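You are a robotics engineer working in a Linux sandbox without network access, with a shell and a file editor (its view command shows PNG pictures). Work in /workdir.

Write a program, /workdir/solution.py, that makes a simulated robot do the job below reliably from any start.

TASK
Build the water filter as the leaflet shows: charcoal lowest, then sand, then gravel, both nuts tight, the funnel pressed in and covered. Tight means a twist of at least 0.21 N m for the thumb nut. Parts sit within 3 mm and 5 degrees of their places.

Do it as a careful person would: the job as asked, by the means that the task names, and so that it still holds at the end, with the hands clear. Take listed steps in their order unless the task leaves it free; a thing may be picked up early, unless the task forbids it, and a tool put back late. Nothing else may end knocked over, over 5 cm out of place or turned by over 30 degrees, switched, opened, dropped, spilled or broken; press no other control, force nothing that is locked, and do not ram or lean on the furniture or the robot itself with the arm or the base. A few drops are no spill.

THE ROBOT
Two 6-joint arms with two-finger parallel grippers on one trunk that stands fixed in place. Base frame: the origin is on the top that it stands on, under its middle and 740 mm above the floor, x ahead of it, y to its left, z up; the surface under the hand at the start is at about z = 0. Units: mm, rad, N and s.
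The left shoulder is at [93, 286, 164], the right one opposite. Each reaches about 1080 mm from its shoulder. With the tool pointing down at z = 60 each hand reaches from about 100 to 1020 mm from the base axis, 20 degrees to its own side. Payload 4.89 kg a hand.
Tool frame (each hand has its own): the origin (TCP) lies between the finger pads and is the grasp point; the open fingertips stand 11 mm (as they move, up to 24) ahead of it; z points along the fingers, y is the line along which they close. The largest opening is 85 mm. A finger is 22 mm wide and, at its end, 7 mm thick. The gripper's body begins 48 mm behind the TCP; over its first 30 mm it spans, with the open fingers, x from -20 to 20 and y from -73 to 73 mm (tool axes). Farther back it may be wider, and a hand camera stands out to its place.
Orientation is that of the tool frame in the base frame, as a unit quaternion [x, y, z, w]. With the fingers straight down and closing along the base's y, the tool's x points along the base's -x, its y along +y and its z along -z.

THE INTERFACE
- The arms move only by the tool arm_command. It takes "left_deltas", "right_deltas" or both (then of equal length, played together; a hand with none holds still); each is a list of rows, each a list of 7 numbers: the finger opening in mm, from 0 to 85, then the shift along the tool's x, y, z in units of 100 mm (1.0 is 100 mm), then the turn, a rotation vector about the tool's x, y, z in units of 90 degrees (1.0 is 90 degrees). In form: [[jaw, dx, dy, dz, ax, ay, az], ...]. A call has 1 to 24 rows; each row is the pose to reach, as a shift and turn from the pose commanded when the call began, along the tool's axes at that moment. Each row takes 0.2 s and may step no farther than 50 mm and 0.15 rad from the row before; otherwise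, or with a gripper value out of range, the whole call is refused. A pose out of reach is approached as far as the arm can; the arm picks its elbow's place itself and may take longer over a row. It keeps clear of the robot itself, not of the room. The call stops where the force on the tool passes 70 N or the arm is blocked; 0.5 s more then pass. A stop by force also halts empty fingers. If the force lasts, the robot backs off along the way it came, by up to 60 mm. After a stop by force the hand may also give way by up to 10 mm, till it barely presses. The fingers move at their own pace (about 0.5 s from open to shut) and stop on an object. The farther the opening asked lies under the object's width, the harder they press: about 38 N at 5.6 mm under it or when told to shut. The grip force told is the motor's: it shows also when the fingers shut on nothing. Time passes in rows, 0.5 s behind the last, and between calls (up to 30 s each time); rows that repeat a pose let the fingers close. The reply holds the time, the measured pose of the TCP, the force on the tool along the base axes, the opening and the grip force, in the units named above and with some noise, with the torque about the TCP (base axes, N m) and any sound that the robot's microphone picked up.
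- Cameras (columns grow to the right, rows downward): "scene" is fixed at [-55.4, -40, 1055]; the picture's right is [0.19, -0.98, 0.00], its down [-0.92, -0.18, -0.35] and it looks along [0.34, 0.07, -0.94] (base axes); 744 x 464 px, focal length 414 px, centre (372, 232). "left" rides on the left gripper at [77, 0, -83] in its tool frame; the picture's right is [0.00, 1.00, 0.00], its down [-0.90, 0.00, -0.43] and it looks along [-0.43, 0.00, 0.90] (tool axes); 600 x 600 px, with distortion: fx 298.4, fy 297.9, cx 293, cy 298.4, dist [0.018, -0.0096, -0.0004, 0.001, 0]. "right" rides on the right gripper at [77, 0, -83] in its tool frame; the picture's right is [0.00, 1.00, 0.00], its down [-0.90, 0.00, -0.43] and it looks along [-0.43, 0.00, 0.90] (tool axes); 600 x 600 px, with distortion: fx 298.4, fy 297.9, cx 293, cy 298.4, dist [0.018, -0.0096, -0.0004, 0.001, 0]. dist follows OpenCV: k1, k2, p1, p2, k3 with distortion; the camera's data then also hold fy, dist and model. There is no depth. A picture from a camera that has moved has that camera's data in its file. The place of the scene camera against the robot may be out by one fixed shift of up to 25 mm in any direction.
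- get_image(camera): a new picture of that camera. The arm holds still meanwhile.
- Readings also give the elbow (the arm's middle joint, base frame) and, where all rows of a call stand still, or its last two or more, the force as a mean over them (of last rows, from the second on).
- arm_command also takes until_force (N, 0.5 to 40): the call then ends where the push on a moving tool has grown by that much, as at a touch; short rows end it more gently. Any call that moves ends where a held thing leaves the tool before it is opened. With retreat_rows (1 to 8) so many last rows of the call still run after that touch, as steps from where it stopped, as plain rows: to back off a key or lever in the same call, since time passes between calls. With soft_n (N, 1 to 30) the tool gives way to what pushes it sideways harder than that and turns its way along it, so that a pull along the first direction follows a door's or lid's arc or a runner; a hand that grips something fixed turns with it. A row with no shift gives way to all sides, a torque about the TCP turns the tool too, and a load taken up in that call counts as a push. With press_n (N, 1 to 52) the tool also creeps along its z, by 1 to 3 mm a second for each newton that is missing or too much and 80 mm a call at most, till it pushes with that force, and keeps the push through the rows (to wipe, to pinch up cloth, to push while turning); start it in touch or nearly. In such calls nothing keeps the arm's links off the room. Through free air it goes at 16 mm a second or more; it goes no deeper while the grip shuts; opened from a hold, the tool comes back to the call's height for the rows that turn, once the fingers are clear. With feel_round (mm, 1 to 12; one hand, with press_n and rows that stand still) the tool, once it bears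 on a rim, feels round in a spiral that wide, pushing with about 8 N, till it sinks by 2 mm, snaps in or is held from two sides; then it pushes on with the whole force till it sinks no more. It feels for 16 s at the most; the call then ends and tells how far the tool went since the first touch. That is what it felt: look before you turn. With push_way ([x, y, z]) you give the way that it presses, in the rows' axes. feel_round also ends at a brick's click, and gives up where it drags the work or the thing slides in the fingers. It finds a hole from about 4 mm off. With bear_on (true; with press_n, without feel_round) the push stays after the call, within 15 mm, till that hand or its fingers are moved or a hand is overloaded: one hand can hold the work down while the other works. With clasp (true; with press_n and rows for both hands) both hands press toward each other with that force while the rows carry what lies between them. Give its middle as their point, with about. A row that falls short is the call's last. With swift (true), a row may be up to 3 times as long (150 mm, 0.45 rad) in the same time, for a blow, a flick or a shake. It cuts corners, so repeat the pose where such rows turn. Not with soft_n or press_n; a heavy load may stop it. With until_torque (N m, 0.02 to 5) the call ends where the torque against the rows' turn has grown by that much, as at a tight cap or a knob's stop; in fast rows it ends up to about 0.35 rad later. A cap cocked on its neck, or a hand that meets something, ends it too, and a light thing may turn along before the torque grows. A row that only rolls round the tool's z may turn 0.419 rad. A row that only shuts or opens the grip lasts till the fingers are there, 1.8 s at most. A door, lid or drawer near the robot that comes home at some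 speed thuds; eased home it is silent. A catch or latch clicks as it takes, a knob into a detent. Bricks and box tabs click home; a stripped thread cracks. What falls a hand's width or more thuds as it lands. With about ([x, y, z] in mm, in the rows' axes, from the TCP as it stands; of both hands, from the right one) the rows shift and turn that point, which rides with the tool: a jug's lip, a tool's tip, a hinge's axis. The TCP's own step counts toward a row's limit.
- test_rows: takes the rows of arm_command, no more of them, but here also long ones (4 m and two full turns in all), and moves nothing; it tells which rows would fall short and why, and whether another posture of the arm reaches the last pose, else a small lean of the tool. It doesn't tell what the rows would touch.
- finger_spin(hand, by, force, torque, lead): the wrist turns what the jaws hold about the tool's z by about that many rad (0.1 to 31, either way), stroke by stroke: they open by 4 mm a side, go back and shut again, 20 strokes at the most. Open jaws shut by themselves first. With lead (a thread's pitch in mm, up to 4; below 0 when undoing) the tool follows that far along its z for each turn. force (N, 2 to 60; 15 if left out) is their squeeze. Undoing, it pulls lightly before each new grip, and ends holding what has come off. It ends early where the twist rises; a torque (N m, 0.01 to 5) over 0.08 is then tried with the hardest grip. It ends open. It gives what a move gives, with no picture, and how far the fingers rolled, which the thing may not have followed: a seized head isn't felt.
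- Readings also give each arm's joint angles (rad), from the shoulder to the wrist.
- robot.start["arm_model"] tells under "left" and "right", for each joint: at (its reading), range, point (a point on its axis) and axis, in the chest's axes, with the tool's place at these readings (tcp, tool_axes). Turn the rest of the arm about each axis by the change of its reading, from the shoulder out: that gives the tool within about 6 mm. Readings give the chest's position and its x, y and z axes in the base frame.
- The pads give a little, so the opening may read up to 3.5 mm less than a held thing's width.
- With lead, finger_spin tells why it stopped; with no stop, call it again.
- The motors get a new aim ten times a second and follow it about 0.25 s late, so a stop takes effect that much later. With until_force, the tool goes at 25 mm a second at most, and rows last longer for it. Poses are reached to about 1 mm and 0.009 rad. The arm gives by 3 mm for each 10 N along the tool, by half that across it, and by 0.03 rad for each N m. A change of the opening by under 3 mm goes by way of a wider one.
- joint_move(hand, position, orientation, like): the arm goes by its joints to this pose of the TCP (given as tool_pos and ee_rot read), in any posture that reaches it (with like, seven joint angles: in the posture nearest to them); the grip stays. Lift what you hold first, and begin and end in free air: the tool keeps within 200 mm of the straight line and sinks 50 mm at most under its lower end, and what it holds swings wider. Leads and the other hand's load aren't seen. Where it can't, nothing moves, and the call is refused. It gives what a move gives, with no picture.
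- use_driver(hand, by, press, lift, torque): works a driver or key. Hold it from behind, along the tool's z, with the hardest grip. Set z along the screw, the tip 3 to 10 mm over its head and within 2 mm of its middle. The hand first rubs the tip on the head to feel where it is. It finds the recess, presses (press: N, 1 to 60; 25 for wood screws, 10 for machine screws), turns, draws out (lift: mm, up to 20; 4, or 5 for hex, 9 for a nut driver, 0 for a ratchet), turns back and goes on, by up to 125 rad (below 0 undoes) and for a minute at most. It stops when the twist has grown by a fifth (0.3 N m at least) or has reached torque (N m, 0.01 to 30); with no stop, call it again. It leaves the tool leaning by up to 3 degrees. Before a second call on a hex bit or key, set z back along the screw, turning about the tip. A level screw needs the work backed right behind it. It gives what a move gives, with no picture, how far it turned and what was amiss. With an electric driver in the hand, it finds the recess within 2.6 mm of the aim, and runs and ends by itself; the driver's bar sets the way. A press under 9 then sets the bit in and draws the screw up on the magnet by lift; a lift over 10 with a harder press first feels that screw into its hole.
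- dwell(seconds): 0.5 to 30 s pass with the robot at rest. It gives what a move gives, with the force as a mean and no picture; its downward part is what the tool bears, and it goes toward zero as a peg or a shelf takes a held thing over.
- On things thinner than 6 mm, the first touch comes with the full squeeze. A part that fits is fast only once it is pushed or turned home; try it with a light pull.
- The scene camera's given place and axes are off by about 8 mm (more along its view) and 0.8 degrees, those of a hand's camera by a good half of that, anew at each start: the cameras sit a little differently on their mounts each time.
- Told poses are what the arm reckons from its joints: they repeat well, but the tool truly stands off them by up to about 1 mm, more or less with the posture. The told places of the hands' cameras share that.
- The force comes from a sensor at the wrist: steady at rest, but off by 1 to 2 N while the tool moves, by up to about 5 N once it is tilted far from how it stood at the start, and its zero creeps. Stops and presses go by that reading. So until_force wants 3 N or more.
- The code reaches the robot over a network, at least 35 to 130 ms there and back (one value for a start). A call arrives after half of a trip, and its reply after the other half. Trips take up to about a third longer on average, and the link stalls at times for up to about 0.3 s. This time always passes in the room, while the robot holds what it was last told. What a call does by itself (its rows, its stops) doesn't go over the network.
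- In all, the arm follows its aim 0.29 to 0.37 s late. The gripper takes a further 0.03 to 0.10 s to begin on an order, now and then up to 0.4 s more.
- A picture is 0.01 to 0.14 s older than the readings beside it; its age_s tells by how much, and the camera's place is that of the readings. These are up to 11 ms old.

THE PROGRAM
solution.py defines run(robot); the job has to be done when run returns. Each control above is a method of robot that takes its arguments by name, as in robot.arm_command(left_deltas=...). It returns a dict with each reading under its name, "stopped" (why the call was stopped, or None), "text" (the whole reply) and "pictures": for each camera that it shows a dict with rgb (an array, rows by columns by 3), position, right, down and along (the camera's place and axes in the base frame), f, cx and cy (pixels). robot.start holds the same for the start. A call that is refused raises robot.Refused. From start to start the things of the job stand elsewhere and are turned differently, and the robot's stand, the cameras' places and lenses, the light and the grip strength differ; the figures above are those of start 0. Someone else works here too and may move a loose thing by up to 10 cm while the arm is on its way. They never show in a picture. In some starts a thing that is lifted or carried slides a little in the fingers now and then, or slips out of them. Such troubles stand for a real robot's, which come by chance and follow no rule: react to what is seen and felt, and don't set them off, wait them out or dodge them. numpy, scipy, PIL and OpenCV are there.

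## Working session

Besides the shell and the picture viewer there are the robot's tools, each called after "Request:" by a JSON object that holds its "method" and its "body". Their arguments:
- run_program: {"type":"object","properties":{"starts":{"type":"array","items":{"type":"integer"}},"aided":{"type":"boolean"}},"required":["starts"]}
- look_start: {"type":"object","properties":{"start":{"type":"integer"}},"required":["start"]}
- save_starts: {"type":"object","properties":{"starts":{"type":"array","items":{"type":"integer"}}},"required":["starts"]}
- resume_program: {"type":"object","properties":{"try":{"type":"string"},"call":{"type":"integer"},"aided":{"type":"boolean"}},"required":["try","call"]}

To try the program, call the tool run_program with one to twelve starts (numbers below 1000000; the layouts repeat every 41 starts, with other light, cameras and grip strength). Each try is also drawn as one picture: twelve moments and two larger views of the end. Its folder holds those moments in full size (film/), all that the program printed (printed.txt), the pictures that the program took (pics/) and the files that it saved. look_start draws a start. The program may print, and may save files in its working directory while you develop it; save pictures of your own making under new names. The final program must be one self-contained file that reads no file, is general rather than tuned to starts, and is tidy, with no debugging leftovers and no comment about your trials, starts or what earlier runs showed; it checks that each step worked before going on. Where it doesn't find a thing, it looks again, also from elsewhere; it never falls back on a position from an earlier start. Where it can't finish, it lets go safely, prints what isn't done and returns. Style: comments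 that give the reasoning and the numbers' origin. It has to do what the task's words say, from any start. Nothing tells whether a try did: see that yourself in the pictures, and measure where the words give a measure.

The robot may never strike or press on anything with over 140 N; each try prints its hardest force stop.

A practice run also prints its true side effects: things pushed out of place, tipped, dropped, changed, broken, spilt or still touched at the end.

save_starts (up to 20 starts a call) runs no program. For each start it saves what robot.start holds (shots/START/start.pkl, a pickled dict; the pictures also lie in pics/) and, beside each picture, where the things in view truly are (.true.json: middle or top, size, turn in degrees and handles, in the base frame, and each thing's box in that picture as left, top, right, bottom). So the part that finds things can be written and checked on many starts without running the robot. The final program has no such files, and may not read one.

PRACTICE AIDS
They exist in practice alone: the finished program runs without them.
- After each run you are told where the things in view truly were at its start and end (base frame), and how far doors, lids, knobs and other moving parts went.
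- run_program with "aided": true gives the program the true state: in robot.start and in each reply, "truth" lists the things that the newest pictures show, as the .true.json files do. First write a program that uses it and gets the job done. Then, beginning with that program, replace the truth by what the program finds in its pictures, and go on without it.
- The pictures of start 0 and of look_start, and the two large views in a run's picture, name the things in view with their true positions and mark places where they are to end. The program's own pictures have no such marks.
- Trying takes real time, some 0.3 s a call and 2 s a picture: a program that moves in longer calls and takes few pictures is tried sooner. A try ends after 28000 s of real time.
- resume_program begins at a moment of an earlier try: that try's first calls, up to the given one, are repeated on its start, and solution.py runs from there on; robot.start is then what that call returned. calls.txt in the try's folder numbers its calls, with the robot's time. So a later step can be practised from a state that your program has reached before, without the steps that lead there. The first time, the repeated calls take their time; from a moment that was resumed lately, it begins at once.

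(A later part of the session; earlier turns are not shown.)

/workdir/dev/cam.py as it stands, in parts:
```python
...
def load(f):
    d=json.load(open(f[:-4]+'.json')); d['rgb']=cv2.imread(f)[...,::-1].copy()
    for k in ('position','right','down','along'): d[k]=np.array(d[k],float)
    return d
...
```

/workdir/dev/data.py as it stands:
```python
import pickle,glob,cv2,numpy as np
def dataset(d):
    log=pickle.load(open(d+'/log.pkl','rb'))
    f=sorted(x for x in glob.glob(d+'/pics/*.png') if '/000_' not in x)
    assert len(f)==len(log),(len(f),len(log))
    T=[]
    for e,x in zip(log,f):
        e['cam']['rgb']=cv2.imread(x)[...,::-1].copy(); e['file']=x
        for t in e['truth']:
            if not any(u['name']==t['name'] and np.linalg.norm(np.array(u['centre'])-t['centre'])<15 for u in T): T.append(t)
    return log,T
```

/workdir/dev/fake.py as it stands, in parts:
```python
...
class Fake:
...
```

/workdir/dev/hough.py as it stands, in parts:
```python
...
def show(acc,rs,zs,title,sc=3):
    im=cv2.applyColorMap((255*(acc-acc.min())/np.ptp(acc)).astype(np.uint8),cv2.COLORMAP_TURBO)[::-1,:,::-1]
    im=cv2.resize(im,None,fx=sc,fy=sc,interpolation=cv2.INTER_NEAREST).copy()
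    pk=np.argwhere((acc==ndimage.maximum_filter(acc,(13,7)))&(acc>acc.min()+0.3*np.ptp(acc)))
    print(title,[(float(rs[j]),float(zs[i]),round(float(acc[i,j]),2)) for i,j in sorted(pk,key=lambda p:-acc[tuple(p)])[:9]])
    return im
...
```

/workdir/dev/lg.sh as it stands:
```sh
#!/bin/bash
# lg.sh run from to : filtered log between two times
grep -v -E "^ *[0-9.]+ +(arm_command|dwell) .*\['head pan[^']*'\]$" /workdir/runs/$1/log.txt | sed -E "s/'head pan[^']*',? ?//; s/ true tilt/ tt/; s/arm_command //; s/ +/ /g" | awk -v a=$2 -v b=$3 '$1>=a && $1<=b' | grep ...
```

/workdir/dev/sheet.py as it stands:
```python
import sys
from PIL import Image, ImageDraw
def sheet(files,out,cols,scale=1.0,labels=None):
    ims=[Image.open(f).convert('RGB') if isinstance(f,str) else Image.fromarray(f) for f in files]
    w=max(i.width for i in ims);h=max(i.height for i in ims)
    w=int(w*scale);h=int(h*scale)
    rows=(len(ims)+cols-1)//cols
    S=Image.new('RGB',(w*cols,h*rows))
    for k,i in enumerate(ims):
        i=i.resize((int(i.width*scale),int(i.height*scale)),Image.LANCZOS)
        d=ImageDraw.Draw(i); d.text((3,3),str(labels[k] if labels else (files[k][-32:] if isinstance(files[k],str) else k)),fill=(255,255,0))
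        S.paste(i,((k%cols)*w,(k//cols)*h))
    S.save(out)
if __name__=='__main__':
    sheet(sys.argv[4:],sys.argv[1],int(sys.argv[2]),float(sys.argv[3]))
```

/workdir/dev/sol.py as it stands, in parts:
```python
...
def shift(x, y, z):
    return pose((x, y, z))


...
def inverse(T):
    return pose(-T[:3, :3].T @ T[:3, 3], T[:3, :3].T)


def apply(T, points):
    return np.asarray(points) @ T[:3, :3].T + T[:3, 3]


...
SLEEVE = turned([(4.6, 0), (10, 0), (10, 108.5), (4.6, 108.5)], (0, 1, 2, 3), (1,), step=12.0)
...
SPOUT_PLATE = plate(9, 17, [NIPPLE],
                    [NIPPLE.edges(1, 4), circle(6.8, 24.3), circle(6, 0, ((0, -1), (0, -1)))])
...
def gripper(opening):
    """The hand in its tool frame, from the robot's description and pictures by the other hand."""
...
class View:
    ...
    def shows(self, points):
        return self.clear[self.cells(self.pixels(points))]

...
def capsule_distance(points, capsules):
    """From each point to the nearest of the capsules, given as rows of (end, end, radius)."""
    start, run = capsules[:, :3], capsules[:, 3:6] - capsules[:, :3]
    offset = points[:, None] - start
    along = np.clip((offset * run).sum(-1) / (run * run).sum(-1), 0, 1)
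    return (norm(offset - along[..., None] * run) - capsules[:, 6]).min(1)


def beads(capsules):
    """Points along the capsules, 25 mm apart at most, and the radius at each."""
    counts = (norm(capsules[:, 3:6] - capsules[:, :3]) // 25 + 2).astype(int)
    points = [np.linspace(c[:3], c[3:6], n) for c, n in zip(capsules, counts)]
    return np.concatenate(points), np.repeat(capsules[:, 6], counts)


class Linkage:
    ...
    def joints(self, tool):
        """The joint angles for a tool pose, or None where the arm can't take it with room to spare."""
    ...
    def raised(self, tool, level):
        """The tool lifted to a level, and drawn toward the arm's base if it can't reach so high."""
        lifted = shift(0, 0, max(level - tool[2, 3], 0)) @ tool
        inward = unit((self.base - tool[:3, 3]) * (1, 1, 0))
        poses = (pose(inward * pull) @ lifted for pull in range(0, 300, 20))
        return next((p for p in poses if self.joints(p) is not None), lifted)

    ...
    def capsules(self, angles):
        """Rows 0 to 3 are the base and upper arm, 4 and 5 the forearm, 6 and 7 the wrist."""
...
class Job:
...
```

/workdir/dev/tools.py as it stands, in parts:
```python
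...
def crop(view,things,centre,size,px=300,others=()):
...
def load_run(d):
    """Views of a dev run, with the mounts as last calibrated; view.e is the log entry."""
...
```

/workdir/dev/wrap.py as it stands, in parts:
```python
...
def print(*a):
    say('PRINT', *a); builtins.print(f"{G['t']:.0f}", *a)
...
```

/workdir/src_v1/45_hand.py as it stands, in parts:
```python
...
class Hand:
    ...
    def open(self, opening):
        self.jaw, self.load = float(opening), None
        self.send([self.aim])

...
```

```bash
cd /workdir; dev/lg.sh 014_start16 150 208 200; grep -h "out of reach" runs/014_start*/log.txt | grep -v PRINT | cut -c1-300 | head -5; grep -n "790\.\|792\." runs/014_start3/calls.txt; cat dev/smoke.py dev/fake.py
```

```text
 156.2 load cup 0.48 at [180.9 124. 53.3] tilt 0.6 | err [-1.1 1. 0.3] tt 2 moved [-0.1 -0.5 -0.6] [ 1. -0.4 0. ]
 156.2 slid? cup 0.52 at [180.7 124.2 52.1] tilt 1.0 | err [-1.3 1.2 -0.9] tt 2 moved [-0.3 0.1 1.2] [0.3 0.5 0. ]
 156.2 stand 0.69 at [180.9 122.9 111.5] tilt 0.1 | err [-1.1 -0.1 0.5] tt 0 dyaw -0.4
 160.6 {'until_force': 5} [181.5, 122.7, 58.9] F [0.4, -0.1, 0.3] w 53.2 ['stopped in row 3 (right hand): TOUCH']
 160.6 lower True height -0.2
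 163.6 inspect:cup pic 15
 164.7 stand 0.72 at [181.2 123. 111.4] tilt 0.1 | err [-0.8 -0. 0.4] tt 0 dyaw -0.4
 164.7 off [-0.3 0.6 1. ] cup 0.65 at [181. 123.5 38.9] tilt 1.0 | err [-1. -0.5 0.9] tt 0
 164.7 grasp:spout plate pic 16
 164.7 grip left w 54 spin 180 lean 45 tool lean 47 risk 0.6 prospect 0 cpu 0.5
 196.7 hover spout plate 0.76 at [215.5 440.3 16.8] tilt 24.2 | err [-0.5 0.3 -0.2] tt 25 dyaw -0.3 moved [-0.1 0.9 0.6] [ 0.1 -0.1 0.1]
 204.8 shut 54.0 43.4 [236. 489.7 35.7] F [ 1.8 -0.2 -0.1]
 206.8 insert:spout plate pic 17
 206.8 set_down:spout plate pic 17
 206.8 route None to [270. -95.3 79.3] cpu 0.2
 206.8 route None to [350. 200. 420.] cpu 0.1
 206.8 route 420 to [270. -95.3 79.3] cpu 0.1
 206.8 PRINT spout plate: there is no free way
 206.8 set_down:spout plate pic 17
 206.8 route None to [270. -95.3 79.3] cpu 0.2
 206.8 route None to [350. 200. 420.] cpu 0.1
 206.8 route 420 to [270. -95.3 79.3] cpu 0.1
 206.8 PRINT spout plate: there is no free way
 206.8 set_down:spout plate pic 17
 206.8 route None to [270. -95.3 79.3] cpu 0.2
 206.8 route None to [350. 200. 420.] cpu 0.1
 206.8 route 420 to [270. -95.3 79.3] cpu 0.1
 206.8 PRINT spout plate: there is no free way
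 206.8 set_down:spout plate pic 17
 206.8 route None to [270. -95.3 79.3] cpu 0.2
 206.8 route None to [350. 200. 420.] cpu 0.1
 206.8 route 420 to [270. -95.3 79.3] cpu 0.1
 206.8 PRINT spout plate: there is no free way
 206.8 set_down:spout plate pic 17
 206.8 route None to [270. -95.3 79.3] cpu 0.1
 206.8 route None to [350. 200. 420.] cpu 0.1
 206.8 route 420 to [270. -95.3 79.3] cpu 0.1
 206.8 PRINT spout plate: there is no free way
 206.8 set_down:spout plate pic 17
 206.8 route None to [270. -95.3 79.3] cpu 0.2
 206.8 route None to [350. 200. 420.] cpu 0.1
 206.8 route 420 to [270. -95.3 79.3] cpu 0.1
 206.8 PRINT spout plate: there is no free way
 206.8 set_down:spout plate pic 17
 206.8 route None to [270. -95.3 79.3] cpu 0.2
 206.8 route None to [350. 200. 420.] cpu 0.1
 206.8 route 420 to [270. -95.3 79.3] cpu 0.1
 206.8 PRINT spout plate: there is no free way
 206.8 set_down:spout plate pic 17
 206.8 route None to [270. -95.3 79.3] cpu 0.2
 206.8 route None to [350. 200. 420.] cpu 0.1
 206.8 route 420 to [270. -95.3 79.3] cpu 0.1
 206.8 PRINT spout plate: there is no free way
 206.8 set_down:spout plate pic 17
 206.8 route None to [270. -95.3 79.3] cpu 0.2
 206.8 route None to [350. 200. 420.] cpu 0.1
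 206.8 route 420 to [270. -95.3 79.3] cpu 0.1
 206.8 PRINT spout plate: there is no free way
345:345 790.8 s arm_command
346:346 792.0 s arm_command
"""Runs solution.py offline with canned pictures and a vision that believes its priors. smoke.py start [part=tilt ...]"""
import sys,os; sys.path.insert(0,'/workdir'); 
from fake import *
import solution as S
os.chdir('/tmp'); st=int(sys.argv[1]) if len(sys.argv)>1 else 0
class F2(Fake):
    def get_image(s,camera):
        p=dict(s.start['pictures'][camera]); h=[h for h in S.G['job'].hands if h.name==camera][0]; C=s.T[camera]@h.lens.told
        p.update(position=C[:3,3],right=C[:3,0],down=C[:3,1],along=C[:3,2]); return dict(pictures={camera:p})
    def arm_command(s,**k):
        rows=k.get('left_deltas') or k.get('right_deltas'); s.w=S.G.get('gw',0) if rows[-1][0]==0 else 0
        touch=k.get('until_force')==5 or k.get('until_force')==4 and S.G['tag'].startswith('press_in')
        if touch:
            key='left_deltas' if 'left_deltas' in k else 'right_deltas'; k[key]=rows[:max(1,len(rows)-7)]
        r=Fake.arm_command(s,**k); r['time_s']=s.t; r['stopped']='touch' if touch else None; return r
    def finger_spin(s,**k): return dict(s.r,text='rose to the torque')
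cache=f'/tmp/smoke{st}.pkl'
if not os.path.exists(cache):
    L,V,T=load_set(f'/workdir/runs/010_start{st}'); SV=[v for v in V if v.tag=='survey']
    tb=Table(); tb.take_stock(SV); pickle.dump((tb.stand.pose,{p.name:t.pose for p,t in tb.loose.items()},tb.relief.heights),open(cache,'wb'))
stand,loose,heights=pickle.load(open(cache,'rb'))
def lay(p,P,tilt):
    shape=p.guise(tilt*DEG)[0]; return S.Thing(shape,shift(*P[:2,3],0)@turn(0,0,1.0)@S.resting(shape,tilt)[0],0.6)
TILT={a.split('=')[0]:int(a.split('=')[1]) for a in sys.argv[2:]}
def stock(self,views):
    if not self.loose and not self.seated:
        self.stand=S.Thing(S.STAND,stand); self.loose={S.NAMED[n]:S.Thing(S.NAMED[n].shape,P,0.6) for n,P in loose.items()}
        for n,t in TILT.items(): self.loose[S.NAMED[n]]=lay(S.NAMED[n],loose[n],t)
    for p in S.PARTS:
        if p not in self.loose and p not in self.seated:
            t=S.Thing(p.shape,self.taken_from[p]).tilt/DEG; self.loose[p]=lay(p,self.taken_from[p],0 if t<61 else round(t)); S.say('   released at',round(t))
    self.relief.heights=heights
S.Table.take_stock=stock
S._locate=lambda shape,guesses,*a:S.Thing(shape,guesses[0],0.6); S._fit=lambda thing,*a,**k:S.Thing(thing.shape,thing.pose,0.6)
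S.hook(S.Job,'plan_grip',None,lambda s,r,dt,p:S.G.update(gw=r.width))
S.run(F2(st)); print(''.join(l[:150] for l in open("log.txt") if re.search('grip|PRINT|set_down|released|rror|File',l)))
"""Offline robot: kinematics only; survey pictures come from an old dataset."""
from tools import *
import sol
class Fake:
    class Refused(Exception): pass
    def __init__(s,start):
        s.start=pickle.load(open(f'/workdir/shots/{start}/start.pkl','rb')); s.r={k:v for k,v in s.start.items()}; s.t=0
        s.T={h:pose(s.r[h+'_tool_pos'],Rotation.from_quat(s.r[h+'_ee_rot']).as_matrix()) for h in('left','right')}; s.trace=[]
    def arm_command(s,left_deltas=None,right_deltas=None,**k):
        h='left' if left_deltas else 'right'; rows=left_deltas or right_deltas; T0=prev=s.T[h]; assert 1<=len(rows)<=24
        for r in rows:
            T=T0@twist(np.r_[np.array(r[1:4])*100,np.array(r[4:])*math.pi/2]); d=inverse(prev)@T
            assert norm(d[:3,3])<=50 and norm(rotvec(d))<=0.15 and 0<=r[0]<=85,(d,r); prev=T; s.trace.append((h,T))
        s.T[h]=T; s.t+=0.2*len(rows)+0.5
        s.r=dict(s.r,stopped=None,text='',**{h+'_tool_pos':T[:3,3],h+'_ee_rot':Rotation.from_matrix(T[:3,:3]).as_quat(),h+'_width':max(rows[-1][0],s.__dict__.get('w',0))}); return s.r
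    def dwell(s,seconds): s.t+=seconds; return s.r
```

```bash
cd /workdir/dev; cat > t16.py <<'E'
from tools import *
from fake import Fake
np.set_printoptions(precision=2,suppress=True,linewidth=200)
def parts(job,hand,tool,opening,load):
    a=hand.linkage.joints(tool)
    if a is None: return None
    links=hand.linkage.capsules(a); g=apply(tool,gripper(opening).skin); l=apply(tool@load,SH0.skin)
    (w,wg)=beads(links[5:])
    return a,np.array([capsule_distance(g,links[:4]).min(),capsule_distance(l,links[:4]).min(),(capsule_distance(w,links[:3])-wg).min()]).round()
log,V=load_run('014_start16'); v=V[16]; job=Job(Fake(16)); h=job.hands[0]; SH0=SPOUT_PLATE
tool=v.tool@shift(0,0,90); P=v.e['loose']['spout plate']; load=inverse(tool)@P
for dz in range(0,400,40): print(dz,parts(job,h,shift(0,0,dz)@tool,54,load))
log,V=load_run('014_start3'); v=V[65]; job=Job(Fake(3)); h=job.hands[1]; SH0=SLEEVE
print(v.tool[:3])
for lv in (287,350,400,450,496,523):
    T=h.linkage.raised(v.tool,lv); print(lv,T[:3,3],parts(job,h,T,20,v.e['load']))
print(h.linkage.limits.T)
E
python3 t16.py; grep -h " 790.8 \| 792.0 " ../runs/014_start3/log.txt | cut -c1-300
```

```text
0 (array([-1.37, -0.04,  2.54,  1.68,  1.48,  2.64]), array([ 68.,  41., 113.]))
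40 (array([-1.37, -0.16,  2.49,  1.5 ,  1.48,  2.64]), array([ 51.,  33., 111.]))
80 (array([-1.37, -0.26,  2.43,  1.35,  1.48,  2.64]), array([ 30.,  -6., 117.]))
120 (array([-1.37, -0.33,  2.35,  1.2 ,  1.48,  2.64]), array([ 21., -46., 129.]))
160 (array([-1.37, -0.38,  2.27,  1.07,  1.48,  2.64]), array([ 29., -59., 148.]))
200 (array([-1.37, -0.41,  2.18,  0.95,  1.48,  2.64]), array([ 48., -48., 171.]))
240 (array([-1.37, -0.42,  2.09,  0.84,  1.48,  2.64]), array([ 72., -31., 189.]))
280 (array([-1.37, -0.43,  1.99,  0.74,  1.48,  2.64]), array([ 91., -14., 206.]))
320 (array([-1.37, -0.42,  1.88,  0.64,  1.48,  2.64]), array([106.,   1., 221.]))
360 (array([-1.37, -0.41,  1.77,  0.54,  1.48,  2.64]), array([120.,  14., 234.]))
[[  0.45  -0.77   0.46 325.75]
 [ -0.54  -0.64  -0.54 145.74]
 [  0.71  -0.    -0.71 285.83]]
287 [325.75 145.74 287.  ] (array([ 1.16,  0.54,  1.11,  1.23,  2.26, -0.95]), array([354., 374., 293.]))
350 [325.75 145.74 350.  ] (array([ 1.16,  0.54,  0.94,  1.07,  2.26, -0.95]), array([330., 353., 293.]))
400 [325.75 145.74 400.  ] (array([ 1.16,  0.57,  0.78,  0.92,  2.26, -0.95]), array([308., 333., 294.]))
450 [325.75 145.74 450.  ] (array([ 1.16,  0.63,  0.54,  0.75,  2.26, -0.95]), array([281., 309., 295.]))
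496 [317.25 127.64 496.  ] (array([ 1.16,  0.64,  0.38,  0.6 ,  2.26, -0.95]), array([258., 284., 296.]))
523 [308.74 109.54 523.  ] (array([ 1.16,  0.63,  0.32,  0.53,  2.26, -0.95]), array([246., 268., 297.]))
[[-2.97 -1.66  0.03 -1.15 -2.97 -3.05]
 [ 2.97  1.95  2.86  4.76  2.97  3.05]]
 790.8 PRINT first sleeve: out of reach
 790.8 set_down:first sleeve pic 66
 790.8    route 523 to [294.6 -89.2  96.3] cpu 0.1
 792.0 PRINT first sleeve: out of reach
 792.0 set_down:first sleeve pic 66
 792.0    route 523 to [294.6 -89.2  96.3] cpu 0.1
```

```bash
cd /workdir/dev; ./lg.sh 014_start35 153 900 150 | grep -E "cup 0|grip|PRINT|survey|set_down" | head -40; cat > t17.py <<'E'
from tools import *
ims=[];lab=[]
log,V=load_run('014_start35')
for i in map(int,sys.argv[1].split(',')):
    v=V[i]; T=[t for t in v.e['truth'] if t['name']=='steel cup']
    if T and v.shows(np.array([T[0]['centre']]))[0]: ims.append(crop(v,[],T[0]['centre'],110,px=220)); lab.append(f"{i} tilt {T[0]['tilt']}")
sheet(ims[:21],'/workdir/view/show.png',7,1.0,lab)
E
python3 t17.py 26,27,28,29,30,31,32,33,34,35,36,37,38,39,40,41,42,43,44,45,46,47,48,49,50,51,52,53
```

```text
 153.2 PRINT cup: it left the fingers
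 153.2 survey:cup pic 13
 226.4 cup 0.51 at [ 370.3 -639.4 31.2] tilt 86.7 | err [ 134.3 -544.4 4.2] tt 90
 226.4 grip right w 54 spin 60 lean 75 tool lean 36 risk 0.4 prospect 0 cpu 1.3
 257.5 hover cup 0.30 at [ 357.8 -639.7 31.2] tilt 86.7 | err [ 121.8 -544.7 4.2] tt 90 moved [-12.2 0.7 2.9] [-0.3 1.2 -1.8]
 257.5 PRINT cup: it is not where it was
 257.5 survey:cup pic 26
 338.2 cup 0.39 at [ 236.6 -100.9 27.1] tilt 89.7 | err [ 0.6 -5.9 0.1] tt 90
 338.2 grip left w 54 spin 90 lean 75 tool lean 15 risk 0.0 prospect 0 cpu 1.5
 379.0 hover cup 0.45 at [233.8 -95.1 27.1] tilt 89.7 | err [-2.2 -0.1 0.1] tt 90 moved [-0.6 -6.4 0.1] [ 0.6 -0. 2.2]
 379.0 grip left w 54 spin 90 lean 75 tool lean 15 risk 0.0 prospect 0 cpu 1.4
 384.0 hover cup 0.43 at [233.8 -95.2 27.1] tilt 89.7 | err [-2.2 -0.2 0.1] tt 90 moved [-0. 0.1 0. ] [ 0.1 -0. 0.4]
 394.8 set_down:cup pic 40
 423.0 grip left w 54 spin 150 lean 0 tool lean 0 risk 0.0 prospect 26 cpu 0.7
 431.2 hover cup 0.34 at [428.4 69.6 26. ] tilt 0.0 | err [-1.6 0.6 0. ] tt 180 moved [ 1.2 -1.2 0. ] [-0. -0. 0.]
 441.9 PRINT cup: it left the fingers
 441.9 survey:cup pic 41
 442.9 PRINT cup: stopped in row 2 (left hand): the held thing left the tool; the commanded pose is now the measured one
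 442.9 survey:cup pic 41
 516.1 cup 0.59 at [429. 78.6 26. ] tilt 180.0 | err [-1. 0.6 0. ] tt 180
 516.1 grip left w 54 spin 30 lean 135 tool lean 45 risk 1.6 prospect -12 cpu 1.0
 558.0 hover cup 0.42 at [426.6 78.7 26. ] tilt 180.0 | err [-3.4 0.7 0. ] tt 180 moved [ 1.5 -1.1 -1.6] [ 0. -0. -0.]
 568.7 set_down:cup pic 54
 588.1 survey:cup pic 54
 669.5 cup 0.50 at [430. 66.8 27.2] tilt 89.5 | err [-1. 0.8 0.2] tt 90
 669.5 grip right w 54 spin -75 lean 60 tool lean 32 risk 0.1 prospect 0 cpu 2.5
 704.0 hover cup 0.49 at [430.7 65.6 27.2] tilt 89.5 | err [-0.3 -0.4 0.2] tt 90 moved [1.1 0.4 0.7] [ 0.4 0.2 -0.7]
 714.9 set_down:cup pic 67
 732.6 grip right w 54 spin -120 lean 0 tool lean 0 risk 0.0 prospect 26 cpu 0.7
 742.1 hover cup 0.27 at [432. 68.4 26. ] tilt 0.0 | err [ 2. -0.6 0. ] tt 180 moved [-0.2 -2.5 0. ] [-0. 0. -0.]
 742.1 PRINT cup: it is not where it was
 742.1 survey:cup pic 68
 814.7 cup 0.56 at [429.9 70.1 26. ] tilt 180.0 | err [-0.1 1.1 0. ] tt 180
 814.7 grip left w 54 spin 30 lean 135 tool lean 45 risk 1.7 prospect -12 cpu 1.0
 854.2 hover cup 0.48 at [429.2 69.1 26. ] tilt 180.0 | err [-0.8 0.1 0. ] tt 180 moved [ 0.1 -1.2 -0.1] [-0. 0. 0.]
 864.7 set_down:cup pic 81
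 894.5 PRINT Not done: cup, spout plate, charcoal, sand, gravel, first sleeve, second sleeve, top plate, first nut, second nut, funnel, lid
```

View /workdir/view/show.png

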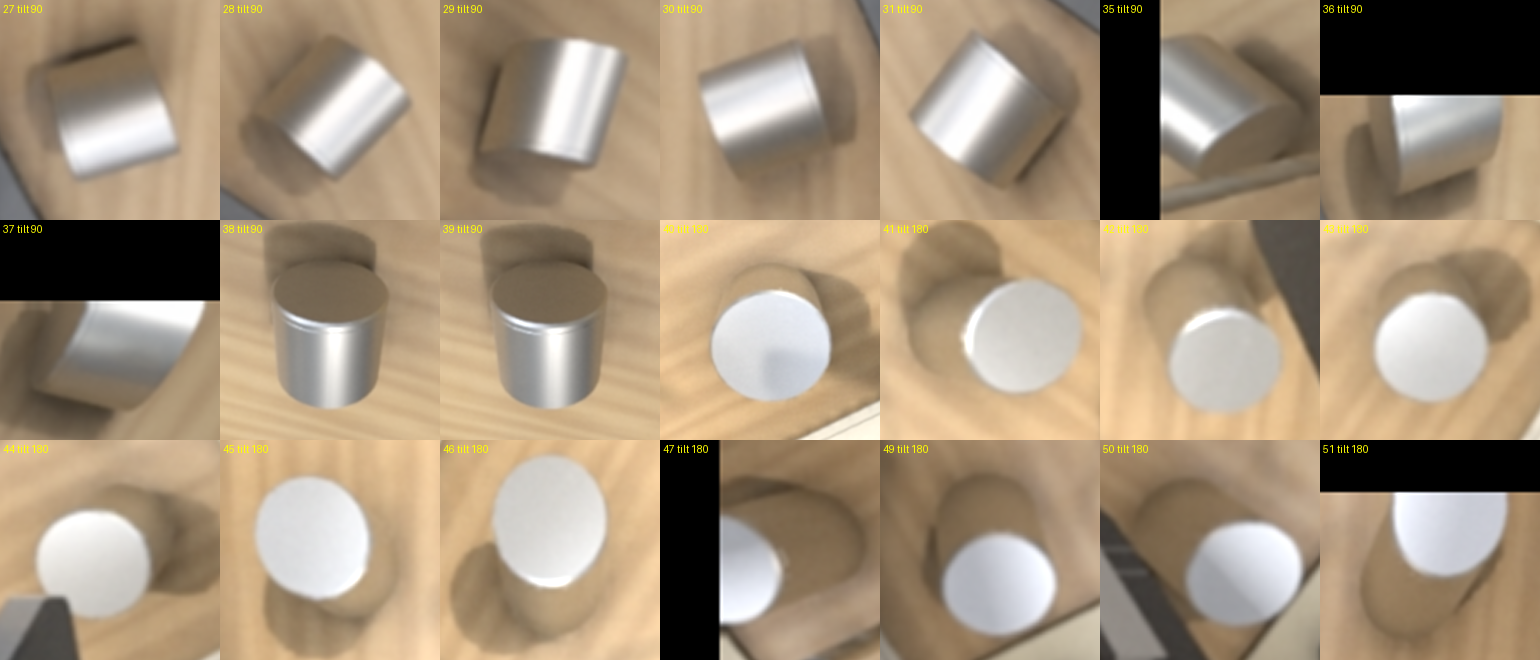

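```bash
cd /workdir/dev; python3 - <<'E'
import pickle,re,collections
log=pickle.load(open('/workdir/runs/011_start31/log.pkl','rb'))
c=collections.Counter(re.sub(r'[\d.]+','N',e[3])[:260] for e in log)
for k,n in c.most_common(8): print(n,repr(k))
E
grep -h -o "'[^']*out of reach[^']*'" ../runs/01*/log.txt | sed -E 's/[0-9.]+/N/g' | sort | uniq -c | head -5; cat data.py | head -20
```

```text
269 'every row is in reach'
108 'left hand would fall short: row N, N (row N: the arm would meet the other arm; short by N mm and N rad; no clear posture reaches the last pose from here)'
94 "left hand would fall short: row N (row N: the arm would meet the robot's body; short by N mm and N rad; no clear posture reaches the last pose from here; it does with the tool turned by [N, N, N] rad about the base axes)"
38 "left hand would fall short: row N (row N: the arm would meet the robot's body; short by N mm and N rad; no clear posture reaches the last pose from here; it does with the tool turned by [-N, N, N] rad about the base axes)"
37 "left hand would fall short: row N (row N: the arm would meet the robot's body; short by N mm and N rad; no clear posture reaches the last pose from here)"
34 'left hand would fall short: row N, N (row N: the arm would meet the other arm; short by N mm and N rad; another posture of the arm reaches the last pose)'
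29 "left hand would fall short: row N (row N: the arm would meet the robot's body; short by N mm and N rad; no clear posture reaches the last pose from here; it does with the tool turned by [N, -N, N] rad about the base axes)"
21 "left hand would fall short: row N, N (row N: the arm can't take that pose from this posture; short by N mm and N rad; no clear posture reaches the last pose from here)"
import pickle,glob,cv2,numpy as np
def dataset(d):
    log=pickle.load(open(d+'/log.pkl','rb'))
    f=sorted(x for x in glob.glob(d+'/pics/*.png') if '/000_' not in x)
    assert len(f)==len(log),(len(f),len(log))
    T=[]
    for e,x in zip(log,f):
        e['cam']['rgb']=cv2.imread(x)[...,::-1].copy(); e['file']=x
        for t in e['truth']:
            if not any(u['name']==t['name'] and np.linalg.norm(np.array(u['centre'])-t['centre'])<15 for u in T): T.append(t)
    return log,T
```

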